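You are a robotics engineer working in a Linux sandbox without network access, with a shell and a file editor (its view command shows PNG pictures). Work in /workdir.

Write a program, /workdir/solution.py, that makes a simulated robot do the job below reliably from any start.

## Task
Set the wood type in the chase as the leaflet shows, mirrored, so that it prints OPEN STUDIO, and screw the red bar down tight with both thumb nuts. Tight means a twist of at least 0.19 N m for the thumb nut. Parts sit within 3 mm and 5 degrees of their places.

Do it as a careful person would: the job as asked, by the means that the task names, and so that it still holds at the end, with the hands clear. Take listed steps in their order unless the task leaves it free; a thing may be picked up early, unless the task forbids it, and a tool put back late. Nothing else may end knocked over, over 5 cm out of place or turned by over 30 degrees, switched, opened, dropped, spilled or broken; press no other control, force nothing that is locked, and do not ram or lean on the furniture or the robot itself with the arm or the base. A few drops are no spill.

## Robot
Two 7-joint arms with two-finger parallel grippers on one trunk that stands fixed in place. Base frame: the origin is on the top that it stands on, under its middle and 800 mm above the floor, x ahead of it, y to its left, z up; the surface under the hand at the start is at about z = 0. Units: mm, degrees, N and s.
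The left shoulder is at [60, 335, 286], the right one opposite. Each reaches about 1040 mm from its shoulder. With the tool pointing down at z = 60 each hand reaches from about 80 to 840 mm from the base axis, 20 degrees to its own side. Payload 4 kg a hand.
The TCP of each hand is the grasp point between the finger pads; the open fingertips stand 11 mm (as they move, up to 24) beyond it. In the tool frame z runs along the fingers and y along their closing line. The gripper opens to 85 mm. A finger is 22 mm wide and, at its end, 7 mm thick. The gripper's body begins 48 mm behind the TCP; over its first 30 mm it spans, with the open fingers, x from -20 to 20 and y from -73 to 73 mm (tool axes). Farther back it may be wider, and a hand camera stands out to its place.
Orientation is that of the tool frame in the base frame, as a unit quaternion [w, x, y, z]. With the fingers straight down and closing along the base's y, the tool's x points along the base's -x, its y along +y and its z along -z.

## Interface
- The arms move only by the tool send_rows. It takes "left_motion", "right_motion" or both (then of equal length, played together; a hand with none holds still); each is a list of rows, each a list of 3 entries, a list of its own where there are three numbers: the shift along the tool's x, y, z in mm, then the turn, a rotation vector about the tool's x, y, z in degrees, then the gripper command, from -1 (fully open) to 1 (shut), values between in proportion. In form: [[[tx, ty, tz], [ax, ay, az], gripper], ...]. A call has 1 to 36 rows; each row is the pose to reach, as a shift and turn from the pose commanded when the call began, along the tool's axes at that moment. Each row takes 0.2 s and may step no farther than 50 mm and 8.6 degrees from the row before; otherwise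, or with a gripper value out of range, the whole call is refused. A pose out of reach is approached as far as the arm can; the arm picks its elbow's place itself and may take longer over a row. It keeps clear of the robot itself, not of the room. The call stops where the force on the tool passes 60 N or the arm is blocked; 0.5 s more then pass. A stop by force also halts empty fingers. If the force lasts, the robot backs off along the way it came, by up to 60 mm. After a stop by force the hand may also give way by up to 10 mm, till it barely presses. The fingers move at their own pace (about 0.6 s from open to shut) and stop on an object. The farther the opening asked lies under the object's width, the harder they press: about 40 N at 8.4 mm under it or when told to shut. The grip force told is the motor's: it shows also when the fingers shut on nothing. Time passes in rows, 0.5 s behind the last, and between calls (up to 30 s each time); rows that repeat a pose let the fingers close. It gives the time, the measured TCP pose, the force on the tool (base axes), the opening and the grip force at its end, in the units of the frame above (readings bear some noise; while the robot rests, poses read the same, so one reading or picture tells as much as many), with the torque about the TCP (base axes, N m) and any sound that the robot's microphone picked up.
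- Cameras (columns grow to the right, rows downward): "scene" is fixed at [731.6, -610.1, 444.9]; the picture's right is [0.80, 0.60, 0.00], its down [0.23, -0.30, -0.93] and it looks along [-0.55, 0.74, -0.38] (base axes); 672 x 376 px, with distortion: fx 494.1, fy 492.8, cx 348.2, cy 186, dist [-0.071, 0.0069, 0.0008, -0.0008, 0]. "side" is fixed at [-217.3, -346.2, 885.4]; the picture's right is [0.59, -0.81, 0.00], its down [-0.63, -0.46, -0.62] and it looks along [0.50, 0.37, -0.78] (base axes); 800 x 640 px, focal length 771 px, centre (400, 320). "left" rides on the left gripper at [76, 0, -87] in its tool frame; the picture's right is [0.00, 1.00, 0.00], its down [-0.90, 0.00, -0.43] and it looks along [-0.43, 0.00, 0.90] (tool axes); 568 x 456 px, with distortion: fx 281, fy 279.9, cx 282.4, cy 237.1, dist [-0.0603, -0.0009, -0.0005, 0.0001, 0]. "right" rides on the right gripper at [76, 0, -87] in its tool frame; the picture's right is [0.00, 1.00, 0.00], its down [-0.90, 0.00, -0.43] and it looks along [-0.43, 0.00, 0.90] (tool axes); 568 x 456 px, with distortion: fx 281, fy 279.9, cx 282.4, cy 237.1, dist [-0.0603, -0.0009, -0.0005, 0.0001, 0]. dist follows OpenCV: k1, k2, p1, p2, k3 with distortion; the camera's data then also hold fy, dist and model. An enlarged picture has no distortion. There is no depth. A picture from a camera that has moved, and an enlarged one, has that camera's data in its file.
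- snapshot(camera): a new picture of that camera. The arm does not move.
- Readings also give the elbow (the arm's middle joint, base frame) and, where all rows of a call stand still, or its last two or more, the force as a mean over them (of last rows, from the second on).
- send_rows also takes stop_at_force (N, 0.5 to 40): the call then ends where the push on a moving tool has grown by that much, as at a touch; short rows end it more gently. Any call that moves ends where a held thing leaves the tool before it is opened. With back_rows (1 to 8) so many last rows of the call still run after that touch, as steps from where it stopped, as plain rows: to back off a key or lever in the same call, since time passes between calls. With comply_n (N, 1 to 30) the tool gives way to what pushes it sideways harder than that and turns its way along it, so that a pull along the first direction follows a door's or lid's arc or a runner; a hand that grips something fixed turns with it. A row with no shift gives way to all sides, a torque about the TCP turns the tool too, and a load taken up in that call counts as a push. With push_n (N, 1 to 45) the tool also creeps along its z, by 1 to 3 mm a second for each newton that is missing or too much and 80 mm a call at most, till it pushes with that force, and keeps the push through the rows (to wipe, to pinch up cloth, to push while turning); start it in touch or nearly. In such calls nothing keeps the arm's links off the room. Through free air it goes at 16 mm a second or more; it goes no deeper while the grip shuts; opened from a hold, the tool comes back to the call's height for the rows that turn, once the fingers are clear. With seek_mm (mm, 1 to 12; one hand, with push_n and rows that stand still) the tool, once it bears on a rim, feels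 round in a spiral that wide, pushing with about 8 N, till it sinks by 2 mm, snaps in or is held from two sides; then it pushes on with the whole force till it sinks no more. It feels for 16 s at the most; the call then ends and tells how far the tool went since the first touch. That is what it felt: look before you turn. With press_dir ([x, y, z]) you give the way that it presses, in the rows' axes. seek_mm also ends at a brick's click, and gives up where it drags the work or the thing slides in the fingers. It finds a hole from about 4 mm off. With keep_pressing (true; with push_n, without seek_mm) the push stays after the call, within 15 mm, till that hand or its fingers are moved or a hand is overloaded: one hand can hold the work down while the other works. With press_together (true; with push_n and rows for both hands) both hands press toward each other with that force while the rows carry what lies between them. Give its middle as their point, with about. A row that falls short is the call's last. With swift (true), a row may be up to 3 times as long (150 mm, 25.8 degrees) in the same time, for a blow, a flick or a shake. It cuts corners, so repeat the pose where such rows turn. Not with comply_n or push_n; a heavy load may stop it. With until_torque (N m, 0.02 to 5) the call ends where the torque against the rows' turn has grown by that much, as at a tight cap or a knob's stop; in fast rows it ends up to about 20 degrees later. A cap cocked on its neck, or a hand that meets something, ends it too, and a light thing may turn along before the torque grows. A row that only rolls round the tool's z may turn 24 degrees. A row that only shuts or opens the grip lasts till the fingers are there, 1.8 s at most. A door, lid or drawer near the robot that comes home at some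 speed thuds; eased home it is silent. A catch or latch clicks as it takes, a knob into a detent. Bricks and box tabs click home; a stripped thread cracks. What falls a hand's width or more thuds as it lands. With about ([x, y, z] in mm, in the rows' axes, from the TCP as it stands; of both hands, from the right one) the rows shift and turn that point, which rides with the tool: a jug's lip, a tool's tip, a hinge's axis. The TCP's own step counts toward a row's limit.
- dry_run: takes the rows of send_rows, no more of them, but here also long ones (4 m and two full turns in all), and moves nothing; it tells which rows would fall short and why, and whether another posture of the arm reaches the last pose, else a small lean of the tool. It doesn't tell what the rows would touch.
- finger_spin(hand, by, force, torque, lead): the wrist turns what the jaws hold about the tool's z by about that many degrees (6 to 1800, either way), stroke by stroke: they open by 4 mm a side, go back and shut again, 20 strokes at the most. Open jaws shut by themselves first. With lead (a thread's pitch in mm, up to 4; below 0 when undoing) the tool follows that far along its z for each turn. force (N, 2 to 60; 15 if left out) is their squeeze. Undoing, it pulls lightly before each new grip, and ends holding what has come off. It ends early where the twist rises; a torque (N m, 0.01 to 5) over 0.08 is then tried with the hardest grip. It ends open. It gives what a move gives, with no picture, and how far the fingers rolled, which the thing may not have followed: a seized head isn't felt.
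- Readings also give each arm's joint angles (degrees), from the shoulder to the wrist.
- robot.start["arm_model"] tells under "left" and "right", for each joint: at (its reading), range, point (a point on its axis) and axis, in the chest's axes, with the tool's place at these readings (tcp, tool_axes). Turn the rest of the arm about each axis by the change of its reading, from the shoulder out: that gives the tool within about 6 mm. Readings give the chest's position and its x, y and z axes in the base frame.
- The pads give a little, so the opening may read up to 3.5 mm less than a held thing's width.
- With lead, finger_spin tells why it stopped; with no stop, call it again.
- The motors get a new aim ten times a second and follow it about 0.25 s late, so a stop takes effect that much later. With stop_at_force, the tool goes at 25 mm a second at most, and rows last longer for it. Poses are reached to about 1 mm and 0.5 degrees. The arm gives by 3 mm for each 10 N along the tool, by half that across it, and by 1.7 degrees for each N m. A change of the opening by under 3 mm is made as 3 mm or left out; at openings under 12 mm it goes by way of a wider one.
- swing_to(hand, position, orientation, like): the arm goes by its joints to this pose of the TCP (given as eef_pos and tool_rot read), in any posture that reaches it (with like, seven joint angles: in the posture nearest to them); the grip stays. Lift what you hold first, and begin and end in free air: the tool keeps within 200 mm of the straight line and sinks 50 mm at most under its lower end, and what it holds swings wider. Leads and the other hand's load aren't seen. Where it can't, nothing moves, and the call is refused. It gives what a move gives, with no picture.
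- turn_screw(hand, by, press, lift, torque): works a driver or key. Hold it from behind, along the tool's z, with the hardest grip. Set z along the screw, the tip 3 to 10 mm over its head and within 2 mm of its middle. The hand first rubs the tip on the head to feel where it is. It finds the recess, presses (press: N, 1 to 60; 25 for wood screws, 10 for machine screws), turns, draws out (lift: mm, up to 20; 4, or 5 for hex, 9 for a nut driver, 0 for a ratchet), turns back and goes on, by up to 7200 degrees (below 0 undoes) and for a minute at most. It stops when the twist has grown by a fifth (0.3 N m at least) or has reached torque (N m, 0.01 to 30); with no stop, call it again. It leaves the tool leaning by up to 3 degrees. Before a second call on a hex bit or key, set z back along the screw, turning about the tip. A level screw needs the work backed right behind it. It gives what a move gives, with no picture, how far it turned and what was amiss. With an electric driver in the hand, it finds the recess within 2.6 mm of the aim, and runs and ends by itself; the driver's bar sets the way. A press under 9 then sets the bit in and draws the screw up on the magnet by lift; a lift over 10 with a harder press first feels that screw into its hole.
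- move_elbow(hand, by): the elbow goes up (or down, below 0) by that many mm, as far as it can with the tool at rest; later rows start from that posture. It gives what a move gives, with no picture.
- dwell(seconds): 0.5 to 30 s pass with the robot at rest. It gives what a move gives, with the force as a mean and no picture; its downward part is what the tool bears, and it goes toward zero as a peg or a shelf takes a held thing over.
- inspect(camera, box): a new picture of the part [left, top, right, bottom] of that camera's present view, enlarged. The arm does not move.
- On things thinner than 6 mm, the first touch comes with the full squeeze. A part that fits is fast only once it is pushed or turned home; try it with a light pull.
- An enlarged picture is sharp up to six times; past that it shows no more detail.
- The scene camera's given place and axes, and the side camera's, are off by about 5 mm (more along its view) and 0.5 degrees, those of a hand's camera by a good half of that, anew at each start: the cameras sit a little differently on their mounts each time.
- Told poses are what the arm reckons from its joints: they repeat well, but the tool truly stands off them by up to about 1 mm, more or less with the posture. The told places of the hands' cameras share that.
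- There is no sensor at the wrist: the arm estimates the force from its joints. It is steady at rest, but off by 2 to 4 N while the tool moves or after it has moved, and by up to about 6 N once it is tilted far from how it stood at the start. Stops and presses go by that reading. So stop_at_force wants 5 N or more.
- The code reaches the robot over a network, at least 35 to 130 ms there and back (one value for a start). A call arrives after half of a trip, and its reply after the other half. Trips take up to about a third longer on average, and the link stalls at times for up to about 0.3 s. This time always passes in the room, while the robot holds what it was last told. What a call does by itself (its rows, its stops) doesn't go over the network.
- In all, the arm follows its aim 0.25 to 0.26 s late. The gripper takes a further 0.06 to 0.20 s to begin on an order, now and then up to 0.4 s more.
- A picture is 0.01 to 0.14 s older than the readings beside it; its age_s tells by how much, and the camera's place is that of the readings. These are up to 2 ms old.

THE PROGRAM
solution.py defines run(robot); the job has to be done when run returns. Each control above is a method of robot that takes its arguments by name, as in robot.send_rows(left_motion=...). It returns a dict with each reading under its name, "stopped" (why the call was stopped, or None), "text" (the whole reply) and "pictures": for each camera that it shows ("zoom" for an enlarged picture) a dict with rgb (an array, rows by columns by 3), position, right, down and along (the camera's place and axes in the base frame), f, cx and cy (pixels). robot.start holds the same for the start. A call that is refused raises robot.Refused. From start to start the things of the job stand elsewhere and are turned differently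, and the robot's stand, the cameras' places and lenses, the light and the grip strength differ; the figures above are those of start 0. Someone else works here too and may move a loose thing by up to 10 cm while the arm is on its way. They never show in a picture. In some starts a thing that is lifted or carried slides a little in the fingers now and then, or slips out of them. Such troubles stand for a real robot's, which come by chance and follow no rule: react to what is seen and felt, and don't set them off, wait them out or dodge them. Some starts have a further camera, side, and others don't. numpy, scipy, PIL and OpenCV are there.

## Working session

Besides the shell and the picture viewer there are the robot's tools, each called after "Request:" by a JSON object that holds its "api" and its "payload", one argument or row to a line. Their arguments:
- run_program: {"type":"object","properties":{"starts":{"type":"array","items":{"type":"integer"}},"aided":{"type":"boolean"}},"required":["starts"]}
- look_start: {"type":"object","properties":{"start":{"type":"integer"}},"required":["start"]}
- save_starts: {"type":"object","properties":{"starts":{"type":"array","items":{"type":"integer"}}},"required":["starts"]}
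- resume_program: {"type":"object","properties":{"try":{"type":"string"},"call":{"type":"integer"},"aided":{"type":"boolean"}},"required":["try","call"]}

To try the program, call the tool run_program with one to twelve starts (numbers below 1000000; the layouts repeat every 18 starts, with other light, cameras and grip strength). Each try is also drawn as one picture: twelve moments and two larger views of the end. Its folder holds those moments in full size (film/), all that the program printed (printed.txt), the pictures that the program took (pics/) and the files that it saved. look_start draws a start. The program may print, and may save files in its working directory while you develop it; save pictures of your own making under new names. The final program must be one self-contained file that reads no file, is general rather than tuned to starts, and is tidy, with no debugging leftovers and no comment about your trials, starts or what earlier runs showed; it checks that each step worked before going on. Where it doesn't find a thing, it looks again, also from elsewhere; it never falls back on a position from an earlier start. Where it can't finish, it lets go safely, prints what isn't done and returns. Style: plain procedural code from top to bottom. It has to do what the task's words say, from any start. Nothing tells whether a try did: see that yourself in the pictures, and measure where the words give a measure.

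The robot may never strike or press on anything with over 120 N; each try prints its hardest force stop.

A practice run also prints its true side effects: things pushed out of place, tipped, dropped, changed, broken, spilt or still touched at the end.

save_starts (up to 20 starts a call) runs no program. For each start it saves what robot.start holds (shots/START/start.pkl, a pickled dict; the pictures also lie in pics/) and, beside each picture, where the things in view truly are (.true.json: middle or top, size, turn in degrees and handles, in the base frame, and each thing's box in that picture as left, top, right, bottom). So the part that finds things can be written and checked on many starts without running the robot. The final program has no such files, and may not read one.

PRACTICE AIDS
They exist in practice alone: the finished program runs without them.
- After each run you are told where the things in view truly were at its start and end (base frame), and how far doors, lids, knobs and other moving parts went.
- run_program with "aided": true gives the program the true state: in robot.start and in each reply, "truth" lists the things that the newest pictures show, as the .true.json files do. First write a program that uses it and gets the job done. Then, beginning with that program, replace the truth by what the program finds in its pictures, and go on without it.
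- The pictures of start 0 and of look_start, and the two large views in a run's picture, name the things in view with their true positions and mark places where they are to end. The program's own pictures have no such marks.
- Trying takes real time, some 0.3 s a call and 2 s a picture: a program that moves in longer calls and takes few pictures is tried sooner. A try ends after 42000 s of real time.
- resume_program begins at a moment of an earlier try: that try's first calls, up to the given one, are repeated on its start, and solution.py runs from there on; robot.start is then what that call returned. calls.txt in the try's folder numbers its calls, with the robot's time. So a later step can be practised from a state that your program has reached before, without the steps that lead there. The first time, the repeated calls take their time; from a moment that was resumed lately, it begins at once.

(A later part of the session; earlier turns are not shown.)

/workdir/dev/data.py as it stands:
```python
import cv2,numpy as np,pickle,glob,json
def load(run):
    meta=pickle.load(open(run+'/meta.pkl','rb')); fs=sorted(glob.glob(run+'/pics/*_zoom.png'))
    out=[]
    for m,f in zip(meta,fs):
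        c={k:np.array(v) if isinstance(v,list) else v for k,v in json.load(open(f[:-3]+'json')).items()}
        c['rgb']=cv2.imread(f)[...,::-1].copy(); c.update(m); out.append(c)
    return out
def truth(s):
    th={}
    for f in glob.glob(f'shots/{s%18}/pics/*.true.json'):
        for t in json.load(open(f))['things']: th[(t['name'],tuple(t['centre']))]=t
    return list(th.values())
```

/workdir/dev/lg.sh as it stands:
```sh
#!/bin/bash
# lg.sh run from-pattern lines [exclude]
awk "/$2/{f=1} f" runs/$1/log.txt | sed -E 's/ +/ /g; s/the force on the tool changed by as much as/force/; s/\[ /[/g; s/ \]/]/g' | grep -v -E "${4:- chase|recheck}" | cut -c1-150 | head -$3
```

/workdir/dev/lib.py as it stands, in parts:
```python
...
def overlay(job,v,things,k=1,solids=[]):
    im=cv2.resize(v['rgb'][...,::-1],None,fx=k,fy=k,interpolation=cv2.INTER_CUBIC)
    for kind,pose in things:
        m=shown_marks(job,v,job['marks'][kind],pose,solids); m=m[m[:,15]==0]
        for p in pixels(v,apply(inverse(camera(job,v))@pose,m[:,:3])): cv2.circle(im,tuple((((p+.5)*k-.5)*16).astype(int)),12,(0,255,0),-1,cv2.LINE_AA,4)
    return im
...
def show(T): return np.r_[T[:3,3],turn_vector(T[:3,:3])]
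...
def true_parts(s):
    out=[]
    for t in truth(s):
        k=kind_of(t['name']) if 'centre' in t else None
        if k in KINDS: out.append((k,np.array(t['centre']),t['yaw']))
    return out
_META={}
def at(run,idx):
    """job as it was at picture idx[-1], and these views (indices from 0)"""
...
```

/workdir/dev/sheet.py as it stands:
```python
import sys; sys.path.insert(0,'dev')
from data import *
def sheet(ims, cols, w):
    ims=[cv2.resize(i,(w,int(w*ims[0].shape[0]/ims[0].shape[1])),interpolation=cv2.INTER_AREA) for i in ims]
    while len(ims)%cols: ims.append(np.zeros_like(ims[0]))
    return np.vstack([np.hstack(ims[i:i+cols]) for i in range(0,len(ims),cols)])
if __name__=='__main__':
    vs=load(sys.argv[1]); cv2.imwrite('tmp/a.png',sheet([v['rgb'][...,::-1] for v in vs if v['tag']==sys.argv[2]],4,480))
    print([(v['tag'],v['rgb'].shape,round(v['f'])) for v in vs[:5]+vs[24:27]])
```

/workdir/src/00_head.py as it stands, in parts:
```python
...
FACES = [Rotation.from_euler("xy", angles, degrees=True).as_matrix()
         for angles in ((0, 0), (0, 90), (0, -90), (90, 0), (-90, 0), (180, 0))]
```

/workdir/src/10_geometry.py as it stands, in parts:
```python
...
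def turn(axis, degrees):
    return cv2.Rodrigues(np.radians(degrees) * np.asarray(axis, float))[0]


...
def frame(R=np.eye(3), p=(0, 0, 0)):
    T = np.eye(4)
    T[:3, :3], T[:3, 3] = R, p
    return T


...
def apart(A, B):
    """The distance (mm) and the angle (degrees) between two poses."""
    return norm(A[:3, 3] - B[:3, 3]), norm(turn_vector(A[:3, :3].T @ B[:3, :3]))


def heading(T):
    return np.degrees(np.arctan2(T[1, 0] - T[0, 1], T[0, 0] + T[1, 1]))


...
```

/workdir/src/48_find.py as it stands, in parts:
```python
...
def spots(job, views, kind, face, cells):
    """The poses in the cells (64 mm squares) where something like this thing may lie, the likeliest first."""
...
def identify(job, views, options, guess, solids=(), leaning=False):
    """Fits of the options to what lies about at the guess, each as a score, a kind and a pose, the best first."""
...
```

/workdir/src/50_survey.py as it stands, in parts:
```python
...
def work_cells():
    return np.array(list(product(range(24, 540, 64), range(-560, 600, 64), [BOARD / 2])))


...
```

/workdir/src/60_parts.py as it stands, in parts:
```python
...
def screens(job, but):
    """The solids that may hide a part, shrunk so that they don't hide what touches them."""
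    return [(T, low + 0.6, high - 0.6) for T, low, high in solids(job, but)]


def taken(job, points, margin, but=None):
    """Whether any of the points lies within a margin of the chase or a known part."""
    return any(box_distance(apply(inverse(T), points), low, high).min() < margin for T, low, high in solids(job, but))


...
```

View /workdir/tmp/a.png

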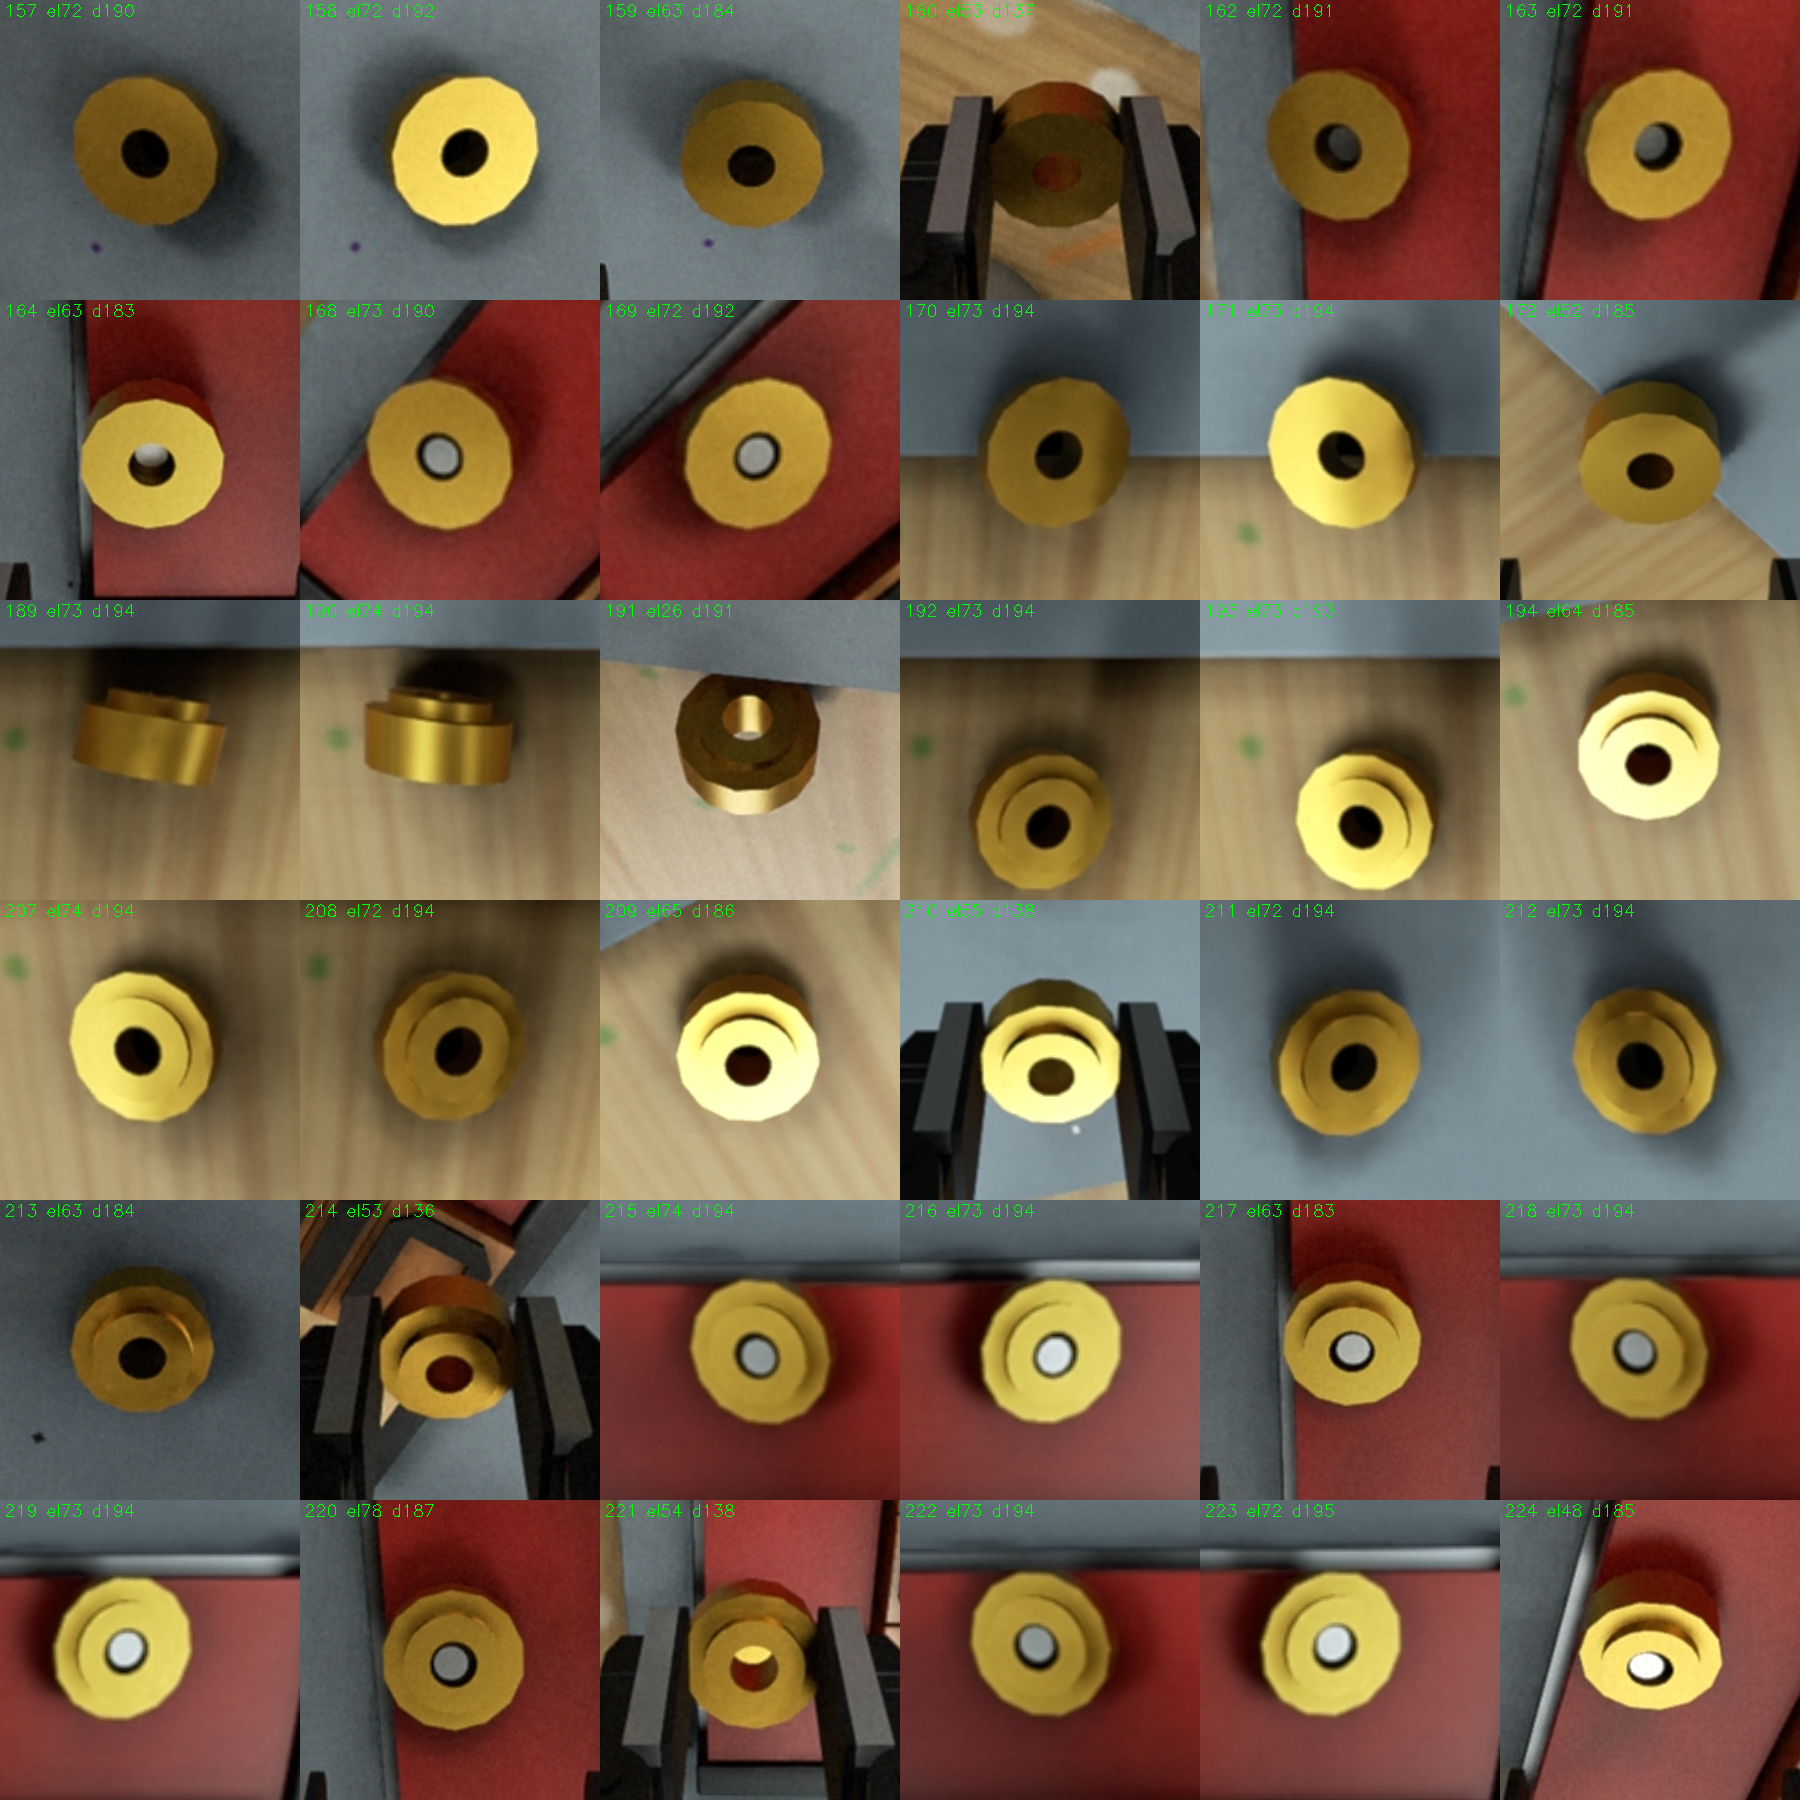

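```bash
cd /workdir && for d in runs/017* runs/018* runs/023*; do f=$d/log.txt; [ -f $f ] || f=$d/printed.txt; echo $d $(grep -c gripped $f) $(grep SLIPPED $f | awk '{print $1,$2,$4}' | tr '\n' ' '); done; python3 dev/brief.py 023_start37 023_start41 023_start42 | cut -c1-140
```

```text
runs/017_start7 19
runs/018_start33 8
runs/018_start34 12 [521 #110] strip
runs/018_start35 12
runs/018_start38 12
runs/018_start40 22 [1193 #171] nut
runs/018_start50 7
runs/023_start36 31 [2458 #301] nut [2536 #332] nut
runs/023_start37 18
runs/023_start39 26 [1477 #173] nut [1583 #195] nut [2077 #235] nut
runs/023_start41 17
runs/023_start42 16
runs/023_start44 6
== runs/023_start37 43 steps [1636 #183] 
#93 neighbour E [0.78 0.82] [ 1.55 -0.2 -0. 0. 0. 0.31]
#101 stroke [-0. -0. -4.] 0.41 [0.4, 0.3, 2.7]
#101 stroke [24.15 0.03 0. ] 1.09 [-2.5, 0.8, 1.9]
#101 stroke [-5. -0.01 -0. ] 1.15 [1.1, 1.1, 1.9]
#142 send left row 1 (left hand): the held thing left the tool; the commanded p [] F [-0.5, 0.4, 3.5] off 5.0 0.0
#142 gripped 46.0 0.0 [-0.5, 0.4, 3.5]
#152 send left row 5 (left hand): the force on the tool changed by as much as w [] F [0.3, 1.4, 1.1] off 4.0 0.2
#153 send left row 5 (left hand): the force on the tool changed by as much as w [] F [0.4, 0.5, 1.4] off 0.7 0.1
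#153 spin None 860.0 None 4.1
#153 no route left [188. 57. 97.9 147.81 101.71 -0.18] [190.1 57.5 101.2 -46.25 173.84 0.18] [ 20. 35.7 -62.5 129.1 49. 43.5 174. ]
#153 no route left [188.1 57.1 97.7 147.81 101.71 -0.18] [ 420. 570. 300. 127.28 -127.28 -0. ] [ 20. 35.8 -62.5 129.1 49. 43.5 174. ]
#156 spin None 1030.0 None 5.6
#159 spin the twist at the wrist rose to the torque asked for 286.0 None 1.1
#163 plan nut staged 0.7 6
#168 gripped 26.0 24.4 [-0.1, -1.3, 0.8]
#169 spin None 920.0 None 3.8
#172 spin None 920.0 None 2.4
#175 spin the twist at the wrist rose to the torque asked for 315.0 None 0.8
#175 nut step 5 [188.34 144.62 28.86]
== runs/023_start41 53 steps [1612 #279] 
#65 stroke [-0. -0. -4.] 0.79 [-0.8, 1.6, -1.1]
#65 stroke [ 0. -5.23 0. ] 0.83 [-0.8, 4.7, -0.7]
#65 stroke [-0. 5. -0.] 1.39 [0.1, -0.3, -0.3]
#75 plan spacer staged 2.4 2
#103 recognise strip as strip 0.55 0.55 [0. 0. 0. 0. 0. 0.] 15
#103 strip step 2 None
#115 found strip 0.71 [ 403.81 -574.05 4.54] 90
#117 recognise strip as strip 0.56 0.55 [ 21.12 5.91 3.07 -90. -0.95 -0.95] 0
#117 strip step 4 None
#125 found strip 0.71 [ 407.93 -546.44 7.92] 0
#125 strip step 5 [ 408.18 -546.01 8. ]
#127 recognise strip as strip 0.61 0.59 [-0.74 0.06 2.47 89.99 1.83 1.83] 90
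#127 strip step 6 None
#135 found strip 0.7 [ 377.97 -529.79 9.01] 90
#135 strip step 7 [ 377.97 -529.79 9.01]
#137 recognise strip as strip 0.59 0.58 [ 14.38 0.65 26.37 -3.85 -116.41 -137.13] 9
#137 strip step 8 None
#149 strip step 9 None
#197 found strip 0.91 [434.4 -0.37 14.29] 3
#197 strip step 13 [433.72 -0.09 17. ]
#201 strip step 14 [303.21 -0.77 20.27]
#203 stroke [-0. -0. -4.] 0.36 [-0.2, -0.8, -3.0]
#203 stroke [24.5 -0.01 0. ] 0.25 [-1.4, 1.0, -0.5]
#203 stroke [-5. 0. -0.] 0.64 [0.9, 1.5, -1.3]
#203 strip step 15 [323.21 -1.06 20. ]
#239 neighbour strip [0.8 0.82] [-0. -0.03 -0. 0. 0. -0.62]
#251 send right row 5 (right hand): the force on the tool changed by as much as [] F [-0.4, 2.5, -2.9] off 0.4 0.2
#251 spin None 940.0 None 2.8
#251 no route right [ 239.5 -44.5 98.6 31.25 -176.92 0.54] [239.1 -44.7 101.5 155.58 90.29 0. ] [ 100.5 34.1 60.5 124.8 -42.6 45.9 -172. ]
#251 no route right [ 239.6 -44.6 98.6 31.25 -176.92 0.36] [ 420. -570. 300. 127.28 127.28 0. ] [ 98.8 32.7 57.6 124.8 -40.6 44.5 -174.2]
#254 spin None 1020.0 None 2.9
#254 no route right [238.1 -45.3 96.2 -27.16 177.7 -0.9 ] [238.4 -44.3 99.3 65.24 167.51 0. ] [ 100.7 34. 59.8 125.3 -42.5 44.7 -175.2]
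#254 no route right [238. -45.3 96.1 -27.16 177.7 -0.9 ] [ 420. -570. 300. 127.28 127.28 0. ] [ 100.7 34.1 59.9 125.3 -42.5 44.8 -175.2]
#257 spin the twist at the wrist rose to the torque asked for 222.0 None 1.0
#262 gripped 26 24.0 [-0.5, -2.5, -3.4]
#263 spin None 850.0 None 1.6
#263 no route left [239. 44.4 99.7 138.07 114.4 0.18] [239. 43.2 101.4 -46.39 173.68 0.36] [ 15.1 39.1 -62.3 123. 49.5 47.8 172. ]
#263 no route left [238.9 44.5 99.8 138.16 114.48 0. ] [ 420. 570. 300. 127.28 -127.28 -0. ] [ 16.6 37.3 -59.2 123. 47. 45.8 174.5]
#266 spin None 1030.0 None 3.1
#269 spin the twist at the wrist rose to the torque asked for 287.0 None 1.0
#277 strip step 16 [325.29 2.1 20. ]
#279 nut step 5 [240.47 -43.02 27.71]
== runs/023_start42 42 steps [1450 #176] 
#69 stroke [-0. -0. -4.] 0.7 [1.7, -1.7, 0.0]
#69 stroke [ 0.01 -5.1 0. ] 2.04 [0.3, 3.5, 0.4]
#69 stroke [-0.01 5. -0. ] 2.77 [1.0, -0.4, -0.3]
#87 load [0.45 0.44] [-0.44 -0.05 -0.01 0. -0. 0.03]
#101 stroke [-0. -0. -4.] 0.68 [2.9, -1.0, 0.4]
#101 stroke [24.17 0.07 0. ] 1.16 [-2.0, 0.1, 0.0]
#101 stroke [-5. -0.01 -0. ] 0.64 [0.5, -0.9, -0.7]
#133 stroke [-0. -0. -4.] 0.67 [-0.4, 0.4, -0.4]
#133 stroke [-0.01 5.86 0. ] 0.7 [0.8, -1.3, -0.3]
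#133 stroke [ 0.01 -5. -0. ] 0.9 [0.7, -1.1, -1.5]
#151 spin None 930.0 None 3.9
#151 no route right [ 240.3 6.2 97.8 45.73 -174.09 -0.9 ] [ 240.2 6.6 101.6 -155.36 -90.45 -0.36] [ 95.6 33.8 48.8 117.6 -37.3 44.8 -174.5]
#151 no route right [ 240.2 6.1 97.7 45.56 -174.14 -0.9 ] [ 420. -570. 300. 127.28 127.28 0. ] [ 95.6 33.8 48.8 117.6 -37.3 44.8 -174.4]
#154 spin None 1030.0 None 5.2
#157 spin the twist at the wrist rose to the torque asked for 214.0 None 1.2
#162 reach nut left 0.55 [0.29 0.73] 42
#162 gripped 26 24.1 [0.3, -2.7, 1.0]
#163 send left row 4 (left hand): the force on the tool changed by as much as w [] F [0.4, -1.7, 1.0] off 3.9 0.0
#164 send left row 5 (left hand): the force on the tool changed by as much as w [] F [-0.7, -0.5, -0.6] off 0.9 0.3
#164 spin None 880.0 None 3.1
#164 no route left [241.6 93.2 97.8 137.94 115.46 -1.08] [ 240. 93.3 100.9 90.21 -155.76 0.54] [ 6.1 36.7 -64.2 129.3 49.2 44.2 175.5]
#164 no route left [241.7 93.1 97.7 137.94 115.46 -1.26] [ 420. 570. 300. 127.28 -127.28 -0. ] [ 6. 36.8 -64.3 129.2 49.3 44.2 175.5]
#167 spin None 1030.0 None 3.9
#170 spin the twist at the wrist rose to the torque asked for 262.0 None 0.6
```

```bash
cd /workdir && python3 dev/brief.py 023_start36 | cut -c1-130 | head -70
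```

```text
== runs/023_start36 96 steps [2706 #398] 
#62 load [0.89 0.64] [ 2.11 1.52 -0.06 -0. -0.08 0.05]
#66 plan O staged 3.5 1
#67 send right ["right hand out of reach, approached as far as the arm can: row 12 (row 12: the arm would meet the robot's body; s
#69 plan O staged 4.9 1
#71 load [0.41 0.61] [-5.3 0.11 3.05 -0.06 19.99 0.35]
#73 plan O staged 2.4 1
#79 O step 5 [301.12 55.08 23.69]
#81 stroke [-0. -0. -4.] 0.45 [0.5, 2.2, -1.4]
#81 stroke [-0.03 -5.22 0. ] 0.98 [1.0, 3.8, -1.9]
#81 stroke [ 0.03 5. -0. ] 1.77 [0.7, 0.6, 0.0]
#81 O step 6 [300.84 54.01 23.5 ]
#97 recognise E as E 0.38 0.09 [ 1.19 -21.3 1.83 125.82 3.16 -125.82] 90
#97 E step 2 None
#121 found E 0.84 [190.23 237.56 19.48] 0
#139 stroke [-0. -0. -4.] 0.42 [-0.9, 0.9, 1.6]
#139 stroke [24. -0.04 0. ] 1.0 [-3.1, -1.8, 0.3]
#139 stroke [-5. 0.01 -0. ] 1.3 [0.1, -1.4, -0.4]
#145 neighbour spacer [0.86 0.88] [ 0.52 1.05 0. -0. 0. -0.07]
#155 plan O staged 2.4 3
#165 plan I staged 1.39 1
#166 send left row 12 (left hand): the force on the tool changed by as much as [] F [2.8, -2.6, 0.3] off 3.1 0.5
#168 plan I staged 2.6 2
#169 send left row 12 (left hand): the force on the tool changed by as much as [] F [-0.3, -0.4, -0.7] off 5.6 0.1
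#171 plan I staged 2.6 1
#172 send left row 12 (left hand): the force on the tool changed by as much as [] F [-0.6, 1.6, -1.5] off 9.9 0.3
#174 plan I staged 3.8 1
#176 load [0.77 0.82] [ 4.66 -0. 0.06 -0.01 -16.01 -0.05]
#176 no route left [358.5 131.9 82.3 154.59 -64.2 32.87] [434.54 300.53 68.84 155.66 -39.85 56.95] [ 5.4 26.6 -27.7 143.2 -25.5 -1
#176 send left row 18 (left hand): the force on the tool changed by as much as [] F [1.9, 1.9, 0.3] off 10.6 0.1
#176 I step 5 [361.56 130.51 17.67]
#178 plan I staged 1.4 3
#182 I step 6 [388.85 120.88 15.77]
#184 plan I staged 0.0 6
#186 I step 7 [309.71 -39.62 15.56]
#188 plan I staged 4.88 1
#191 I step 8 [290.05 -39.72 15.57]
#193 plan I staged 4.88 1
#195 I step 9 [329.1 -79.85 20.58]
#195 no route left [330.3 -58.3 78.3 94.32 -94.02 49.11] [ 378.84 -24.61 115.58 127.58 -126.97 0. ] [ 25.4 47.5 -1.4 134. 62.2 -54
#195 no route left [330.3 -58.3 78.3 94.32 -94.02 49.11] [ 278.84 -25.09 115.58 127.58 -126.97 0. ] [ 25.4 47.5 -1.4 134. 62.2 -54
#195 no route left [330.3 -58.3 78.3 94.32 -94.02 49.11] [325.33 -5.62 115.58 166.41 -68.62 0. ] [ 25.4 47.5 -1.4 134. 62.2 -54.8 
#195 no route left [330.3 -58.3 78.3 94.32 -94.02 49.11] [254.85 -76.55 115.58 166.41 -68.62 0. ] [ 25.4 47.5 -1.4 134. 62.2 -54.8
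#195 no route left [330.3 -58.3 78.3 94.32 -94.02 49.11] [ 332.4 -5.59 115.58 69.15 -166.19 -0. ] [ 25.4 47.5 -1.4 134. 62.2 -54.8
#195 no route left [330.3 -58.3 78.3 94.32 -94.02 49.11] [ 403.34 -76.08 115.58 69.15 -166.19 -0. ] [ 25.4 47.5 -1.4 134. 62.2 -54
#195 no route left [330.3 -58.3 78.3 94.32 -94.02 49.11] [273.94 -30.03 115.58 180. 0.29 0. ] [ 25.4 47.5 -1.4 134. 62.2 -54.8 2.3
#195 no route left [330.3 -58.3 78.3 94.32 -94.02 49.11] [ 274.26 -130.03 115.58 180. 0.29 0. ] [ 25.4 47.5 -1.4 134. 62.2 -54.8 2
#195 no route left [330.3 -58.3 78.3 94.32 -94.02 49.11] [ 383.94 -29.67 115.58 0.29 -180. -0. ] [ 25.4 47.5 -1.4 134. 62.2 -54.8 
#195 no route left [330.3 -58.3 78.3 94.32 -94.02 49.11] [ 384.26 -129.67 115.58 0.29 -180. -0. ] [ 25.4 47.5 -1.4 134. 62.2 -54.8
#199 I step 10 [248.39 144.04 23.56]
#201 stroke [-0. -0. -4.] 1.04 [0.2, -0.4, -0.3]
#201 stroke [0.07 5.97 0. ] 0.47 [-0.3, -2.1, -1.0]
#201 stroke [-0.06 -5. -0. ] 0.58 [-0.1, 2.0, -0.5]
#201 I step 11 [249. 143.94 23.5 ]
#213 neighbour D [0.7 0.88] [ 1.73 0.11 0. -0. 0. -0. ]
#218 O step 7 [300.21 54.34 23.5 ]
#224 E step 5 [301.5 117.04 23.5 ]
#236 I step 12 [249.03 144.04 23.5 ]
#240 stroke [-0. -0. -4.] 0.68 [0.6, 1.8, 1.6]
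#240 stroke [0.08 6.3 0. ] 0.1 [2.2, -0.2, 0.8]
#240 stroke [-0.06 -5. -0. ] 0.37 [1.9, 2.9, -0.2]
#252 load [0.47 0.57] [-2.82 0.18 9. -0.03 -3.95 -0.96]
#253 load [0.65 0.69] [ 1.66 0.62 -3.16 0. -0.19 -0.01]
#256 gripped 46.0 0.0 [0.7, 0.5, 6.5]
#258 send left row 8 (left hand): the force on the tool changed by as much as w [] F [0.2, 0.9, 0.4] off 4.9 0.2
#258 stroke [-0. -0. -9.] 4.9 [0.2, 0.9, 0.4]
#260 send left row 9 (left hand): the force on the tool changed by as much as w [] F [-0.3, -0.8, 1.5] off 4.7 0.0
#260 stroke [-0. -0. -9.] 4.71 [-0.3, -0.8, 1.5]
#260 bar step 5 [377.77 -5.82 13.5 ]
#264 load [0.47 0.58] [-1.68 0.34 9.03 -0.03 -3.97 -0.97]
```

```bash
cd /workdir && dev/lg.sh 023_start37 "bar step 1" 22 "xxx" | cut -c1-140; echo; dev/lg.sh 023_start36 "bar step 1" 50 " chase|recheck"| cut -c1-140; for r in 023_start39 023_start41 023_start42; do echo; dev/lg.sh $r "bar step 1" 9 " chase|recheck"| cut -c1-120; done
```

```text
[903 #139] bar step 1 [366.63 313.24 13.5]
[916 #141] recognise bar as bar 0.94 0.94 [0. 0. 0. 0. 0. 0.] 0
[916 #141] plan bar final 0.0 3
[918 #142] reach bar left 0.91 [0.15 0.08] 62.0
[931 #142] send left stopped in row 1 (left hand): the held thing left the tool; the commanded p [] F [-0.5, 0.4, 3.5] off 5.0 0.0
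[931 #142] gripped 46.0 0.0 [-0.5, 0.4, 3.5]
[934 #142] bar step 2 [367.14 313.06 13.5]
[937 #144] recheck bar 0.25 False [-0.03 0.08 -0.68 0.26 -0.3 -1.01]
[937 #144] recognise bar as bar 0.94 0.25 [0.33 21.63 -0.41 -0. -0. -0.19] 0
[937 #144] plan bar final 0.0 2
[939 #145] reach bar left 0.91 [0.07 -0.28] 62.0
[952 #145] gripped 46.0 46.0 [-0.4, -0.9, 1.5]
[956 #146] load [0.85 0.6] [-0.81 -0.8 0.21 0. 0.06 -0.04]
[956 #146] chase [1.54 0.74 -1.12 0.12]
[963 #146] landing bar [0.1 0.31 0.16] [0.3, 1.0, -0.3]
[967 #146] bar step 3 [202.7 100.75 16.65]
[973 #148] chase [-0.42 0.07 -0.61 -0.01]
[973 #148] misfit [0.1 0.06 -0.] 0.06
[973 #148] nut step 1 [356.16 -27.19 15.5]
[977 #150] recognise nut as nut 0.83 0.82 [0.03 -0. -0.16 -0. 0. 4.97] 0
[977 #150] plan nut final 0.0 21
[981 #151] reach nut left 0.81 [0.12 -0.22] 42.0

[1632 #248] bar step 1 [367.1 313.37 13.5]
[1637 #250] recognise bar as bar 0.92 0.92 [0. 0. 0. 0. 0. 0.] 0
[1637 #250] plan bar final 0.0 3
[1640 #251] reach bar left 0.94 [0.95 0.83] 62.0
[1653 #251] gripped 46.0 46.0 [0.2, 1.7, 0.9]
[1658 #252] load [0.47 0.57] [-2.82 0.18 9. -0.03 -3.95 -0.96]
[1661 #253] load [0.65 0.69] [1.66 0.62 -3.16 0. -0.19 -0.01]
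[1672 #253] landing bar [-0.71 0.42 0.06] [-0.4, 0.7, -2.0]
[1675 #253] bar step 2 [389.22 0.62 14.13]
[1679 #255] recognise bar as bar 0.93 0.93 [0.14 0.1 -0.39 0. -0. -0.] 0
[1679 #255] plan bar final 0.0 3
[1681 #256] reach bar left 0.95 [0.27 -0.19] 62.0
[1694 #256] gripped 46.0 0.0 [0.7, 0.5, 6.5]
[1698 #256] bar step 3 [390.96 2.53 13.5]
[1701 #258] recognise bar as bar 0.92 0.4 [0.27 9.47 -0.18 0. 0. 1.6] 0
[1720 #258] send left stopped in row 8 (left hand): force w [] F [0.2, 0.9, 0.4] off 4.9 0.2
[1720 #258] stroke [-0. -0. -9.] 4.9 [0.2, 0.9, 0.4]
[1727 #258] bar step 4 [383.11 12.22 13.5]
[1731 #260] recognise bar as bar 0.94 0.45 [-1.95 -5.28 -0.34 -0. -0. 0.41] 0
[1751 #260] send left stopped in row 9 (left hand): force w [] F [-0.3, -0.8, 1.5] off 4.7 0.0
[1751 #260] stroke [-0. -0. -9.] 4.71 [-0.3, -0.8, 1.5]
[1758 #260] bar step 5 [377.77 -5.82 13.5]
[1762 #262] recognise bar as bar 0.94 0.72 [3.76 -0.03 -0.26 0. 0. 0.04] 0
[1762 #262] plan bar final 0.0 3
[1766 #263] reach bar left 0.94 [1.97 0.88] 54.0
[1779 #263] gripped 46.0 46.0 [0.7, -0.4, 0.5]
[1783 #264] load [0.47 0.58] [-1.68 0.34 9.03 -0.03 -3.97 -0.97]
[1786 #265] load [0.65 0.68] [0.78 0.59 -3.14 0. -0.16 -0.07]
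[1797 #265] landing bar [0.41 0.49 0.13] [-0.4, 0.1, -2.1]
[1800 #265] E step 6 [307.88 116.02 23.5]
[1804 #267] bar step 6 [390.55 -19.43 13.84]
[1808 #269] recognise bar as bar 0.93 0.92 [0.18 0.15 -0.74 0. -0. -0.03] 0
[1808 #269] plan bar final 0.0 3
[1811 #270] reach bar left 0.93 [0.03 -0.11] 62.0
[1824 #270] gripped 46.0 0.0 [-0.7, 1.4, 6.9]
[1827 #270] bar step 7 [392.65 -17.22 13.5]
[1831 #272] recognise bar as bar 0.92 0.44 [0.82 8.06 -0.69 0. -0. -0.01] 0
[1831 #272] plan bar final 0.7 2
[1837 #273] reach bar left 0.92 [-3.04 1.32] 54.0
[1851 #273] gripped 46.0 46.0 [0.6, 0.2, -0.3]
[1856 #274] load [0.88 0.8] [0.36 0.27 0.18 0. 0.03 -0.02]
[1856 #274] neighbour spacer [0.83 0.84] [0.08 1.15 0. -0. 0. 0.22]
[1866 #274] landing bar [0.23 -0.08 0.09] [1.8, -0.1, -0.9]
[1870 #274] bar step 8 [203.15 102.07 16.84]
[1877 #276] misfit [-0.29 -0.08 -0.] 0.28
[1877 #276] nut step 1 [292.7 256.92 15.5]
[1883 #278] recognise nut as nut 0.77 0.76 [-0.03 -0.07 0.55 -0. 0. -21.92] 0
[1883 #278] plan nut final 0.0 10
[1893 #279] reach nut right 0.84 [-0.97 -0.7] 42
[1902 #279] gripped 26 25.8 [1.4, 0.1, -1.6]

[1099 #151] bar step 1 [366.53 313.45 13.5]
[1104 #153] recognise bar as bar 0.92 0.92 [0. 0. 0. 0. 0. 0.] 0
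[1104 #153] plan bar final 0.0 3
[1106 #154] reach bar left 0.94 [-0.13 0.33] 62.0
[1120 #154] gripped 46.0 46.0 [1.9, -0.3, 1.1]
[1124 #155] load [0.91 0.83] [0.03 -0.39 0.09 -0. -0.01 0.01]
[1134 #155] landing bar [0.1 -0.05 0.08] [2.4, -3.2, -2.1]
[1138 #155] bar step 2 [202.48 101.82 16.87]
[1143 #157] misfit [-0.05 -0.12 0.] 0.13

[994 #241] bar step 1 [415.93 211.92 13.5]
[1005 #243] recognise bar as bar 0.94 0.93 [-0.03 -0. -0.1 0. 0. 0.] 0
[1005 #243] plan bar final 0.0 4
[1007 #244] reach bar left 0.93 [0.09 0.08] 62.0
[1019 #244] gripped 46.0 46.0 [-0.5, -2.9, -0.6]
[1023 #245] load [0.92 0.84] [0.23 0.02 -0.37 0. -0.22 -0.33]
[1032 #245] landing bar [-0.21 0.17 0.34] [-1.4, 0.7, -4.3]
[1036 #245] bar step 2 [250.74 -0.37 16.73]
[1039 #247] misfit [-0.28 0.49 0.] 0.18

[840 #141] bar step 1 [416.37 262.28 13.5]
[850 #143] recognise bar as bar 0.92 0.89 [-0.28 -0.04 1.59 0. 0. -0.04] 0
[850 #143] plan bar final 0.0 3
[852 #144] reach bar left 0.91 [-0.61 0.63] 62.0
[865 #144] gripped 46.0 45.9 [2.4, -2.1, 1.7]
[868 #145] load [0.89 0.68] [0.31 1.42 -0.24 0. 0.07 -0.18]
[877 #145] landing bar [0. 0.18 0.1] [0.9, -0.9, -1.8]
[881 #145] bar step 2 [250.18 50.83 16.64]
[884 #147] misfit [-0.12 0.24 0.] 0.08
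```

```bash
cd /workdir && grep -h -B6 SLIPPED runs/018_start40/printed.txt runs/023_start36/log.txt runs/018_start34/printed.txt | sed -E 's/ +/ /g' | cut -c1-150
```

```text
[1164 #168] nut step 1 [ 333.35 -311.61 15.5 ]
[1174 #170] recognise nut as nut 0.77 0.77 [ 0.03 0.04 -0.38 0. -0. 70.9 ] 0
[1174 #170] plan nut final 0.0 21
[1177 #171] reach nut right 0.77 [-0.01 0.21] 42
[1190 #171] gripped 26 26.0 [-1.1, 1.0, -0.1]
[1193 #171] send right stopped in row 5 (right hand): the held thing left the tool; the commanded [] F [-1.9, 1.0, 0.9] off 58.1 0.9
[1193 #171] SLIPPED nut [ 266.72 -188.52 74.37]
--
[2421 #299] plan nut final 0.0 4
[2436 #300] reach nut right 0.64 [-3.08 -1.24] 34.0
[2449 #300] gripped 26.0 24.7 [2.2, 1.7, 1.0]
[2454 #301] load [0.33 0.57] [-4.65 0.37 5.99 -0.01 15.99 0.05]
[2454 #301] chase [-0.56 2.99 0.13 -0.07]
[2458 #301] send right stopped in row 4 (right hand): the held thing left the tool; the commanded [] F [1.2, 0.7, 0.2] off 2.0 0.1
[2458 #301] SLIPPED nut [350.19 240.4 63.19]
--
[2509 #331] recheck N 0.28 False [ 0.14 0.14 0.33 -0.33 0.27 -0.05]
[2509 #331] recognise nut as nut 0.79 0.77 [ -0.01 0.03 -0.02 0.18 -0.6 142.73] 0
[2509 #331] plan nut final 0.0 1
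[2520 #332] reach nut right 0.79 [-1.34 -0.14] 34
[2533 #332] gripped 26 25.8 [1.4, -0.3, -0.4]
[2536 #332] send right stopped in row 6 (right hand): the held thing left the tool; the commanded [] F [1.2, -0.1, -1.5] off 1.2 0.5
[2536 #332] SLIPPED nut [189.62 105.92 80.27]
--
[504 #109] recheck spacer 0.83 True [ 1.12 -0.64 -1.59 -0.05 0.04 -0.14]
[504 #109] recognise strip as strip 0.91 0.91 [-0.21 -0.03 -0.76 0. -0. -0.02] 0
[504 #109] plan strip final 0.0 4
[507 #110] reach strip right 0.96 [-0.32 -0.07] 29.0
[520 #110] gripped 13.0 12.9 [-0.4, -0.9, 0.9]
[521 #110] send right stopped in row 4 (right hand): the held thing left the tool; the commanded [] F [-0.1, -0.2, -0.4] off 1.1 0.0
[521 #110] SLIPPED strip [385.43 0.23 62.31]
```

```bash
cd /workdir && cat > /tmp/v.py <<'E'
exec(open('/workdir/dev/lib.py').read())
ims=[]
for run,i in (('023_start36',251),('023_start36',252),('023_start36',263),('023_start36',273),('023_start39',154),('023_start37',145)):
    job,(v,)=at('runs/'+run,[i]); h=job['held']
    ims.append(overlay(job,v,[(h['kind'],v['tool']@h['pose'])]))
cv2.imwrite('tmp/a.png',sheet(ims,3,600))
E
python3 /tmp/v.py
```

```text
(no output)
```

View /workdir/tmp/a.png

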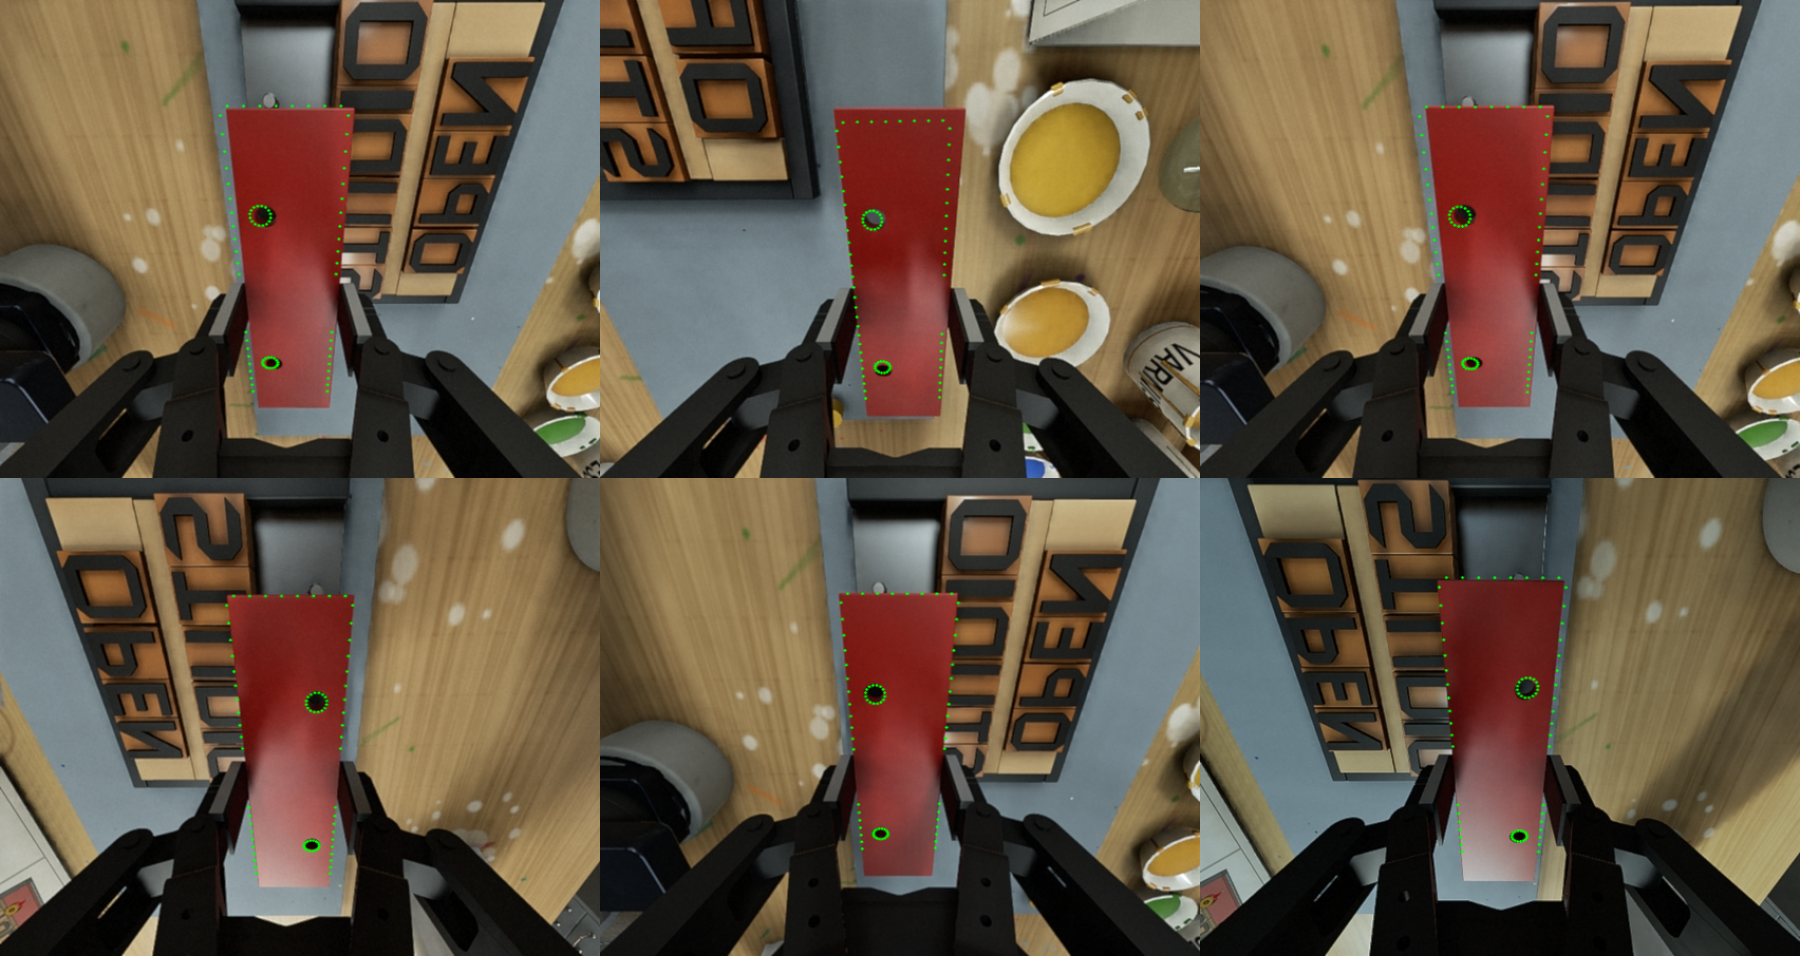

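```bash
cd /workdir
cat > /tmp/s.py <<'E'
exec(open('/workdir/dev/lib.py').read())
for run in sys.argv[1:]:
    s=int(run.split('start')[1])
    job,_=at(run,[0]); meta=_META[run][0]
    n=next(i for i,m in enumerate(meta) if m['tag']=='close'); k=next(i for i,m in enumerate(meta) if any(p['pose'] is not None for p in m['parts']))
    job,_=at(run,[k]); _,views=at(run,list(range(n)))
    t=[c for kind,c,y in true_parts(s%18) if kind=='strip'][0]
    for p in job['parts']: p['pose']=None
    t0=time.time(); G=spots(job,views,'strip',FACES[0],work_cells()); tried=[]
    for g in G:
        if not taken(job,g[None,:3,3],2) and all(apart(g,T)[0]>14 for T in tried): tried.append(g)
    near=[(i,(g[:2,3]-t[:2]).round(),round(heading(g))) for i,g in enumerate(tried) if norm(g[:2,3]-t[:2])<40]
    print(run,t,len(tried),near[:6],round(time.time()-t0))
    f=identify(job,views,[('strip',FACES[0])],frame(turn(Z,90),t),screens(job,None),True)[0]; print('   at truth',round(f[0],2),show(f[2]))
    for i,_,_ in near[:3]:
        f=identify(job,views,[('strip',FACES[0])],tried[i],screens(job,None),True)[0]; print('   from',i,round(f[0],2),show(f[2]))
E
python3 /tmp/s.py runs/023_start41 runs/023_start44 runs/023_start42 runs/023_start39
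```

```text
runs/023_start41 [435.   0.  17.] 210 [(14, array([ 5., -8.]), 96), (24, array([37.,  0.]), 91)] 2
   at truth 0.89 [432.79  -0.09  16.65   3.88   4.34  89.75]
   from 14 0.87 [434.56  -0.06  13.14   1.16  -1.07 -89.96]
   from 24 0.62 [468.58   0.26  15.02  -8.45  -7.05  89.41]
runs/023_start44 [435.  50.  17.] 214 [(24, array([ 5., -2.]), 96)] 2
   at truth 0.9 [435.06  49.27  16.17   0.     0.    90.  ]
   from 24 0.9 [435.06  49.27  16.16   0.     0.    90.  ]
runs/023_start42 [435.  50.  17.] 198 [(8, array([ 5., -2.]), 91)] 2
   at truth 0.89 [434.08  51.09  18.38  -0.     0.   -89.86]
   from 8 0.89 [434.06  51.08  18.48  -0.     0.   -89.88]
runs/023_start39 [385. 100.  17.] 216 [(0, array([-1.,  4.]), 91), (13, array([39.,  4.]), 91)] 2
   at truth 0.89 [385.1  101.26  16.04   0.     0.   -89.74]
   from 0 0.88 [385.11 101.28  16.11   0.    -0.    90.29]
   from 13 0.63 [421.03  96.72  16.72   0.    -0.   -89.84]
```

```bash
cd /workdir && ls -d runs/01[4-9]* runs/02* | tr '\n' ' '; cat dev/t_inv.py dev/par.sh; df -h . | tail -1
```

```text
runs/014_start7 runs/015_start18 runs/015_start22 runs/015_start29 runs/016_start19 runs/016_start20 runs/016_start21 runs/016_start22 runs/016_start23 runs/016_start24 runs/016_start26 runs/016_start27 runs/016_start28 runs/016_start30 runs/016_start31 runs/016_start32 runs/017_start7 runs/018_start33 runs/018_start34 runs/018_start35 runs/018_start38 runs/018_start40 runs/018_start50 runs/020_start34 runs/021_start34 runs/022_start34 runs/023_start36 runs/023_start37 runs/023_start39 runs/023_start41 runs/023_start42 runs/023_start44 exec(open('/workdir/dev/lib.py').read())
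R=sorted(glob.glob('runs/01[4-7]_start*/room.pkl'))+['runs/014_start7/room.pkl']
R={int(r.split('start')[1].split('/')[0])%18:r[:-9] for r in R}
LOG=[]
def note(*a): LOG.append(a)
for n in map(int,sys.argv[1:]):
    if n not in R: continue
    job,views,s=from_run(R[n]); LOG.clear()
    t=time.time(); find_parts(job,[v for v in views if v['tag']!='close'],work_cells()); T=true_parts(s); out=[]
    for (_,k,sc,p,sl) in LOG:
        kk,c,y=min(T,key=lambda x:norm(x[1]-p)+5*(x[0]!=k)); e=norm(c-p)
        out.append('%s %.2f'%(k[:3],sc)+(' <%d'%sl if sl>4 else '')+(' !!%s %.0f'%(kk,e) if e>3 or kk!=k else ''))
    print(s,'%ds'%(time.time()-t),'|'.join(out),'LOST' if lost_kinds(job) else '',*lost_kinds(job))
    pickle.dump(job['parts'],open(f'tmp/inv{n}.pkl','wb'))
#!/bin/bash
# usage: par.sh script  (all 18 layouts on two cores)
export OMP_NUM_THREADS=1 OPENBLAS_NUM_THREADS=1 OPENCV_FOR_THREADS_NUM=1
python3 $1 $(seq 0 8) > /tmp/o1 2>&1 & python3 $1 $(seq 9 17) > /tmp/o2 2>&1; wait; cat /tmp/o1 /tmp/o2
/dev/vda        252G  4.1G   78G   6% /
```

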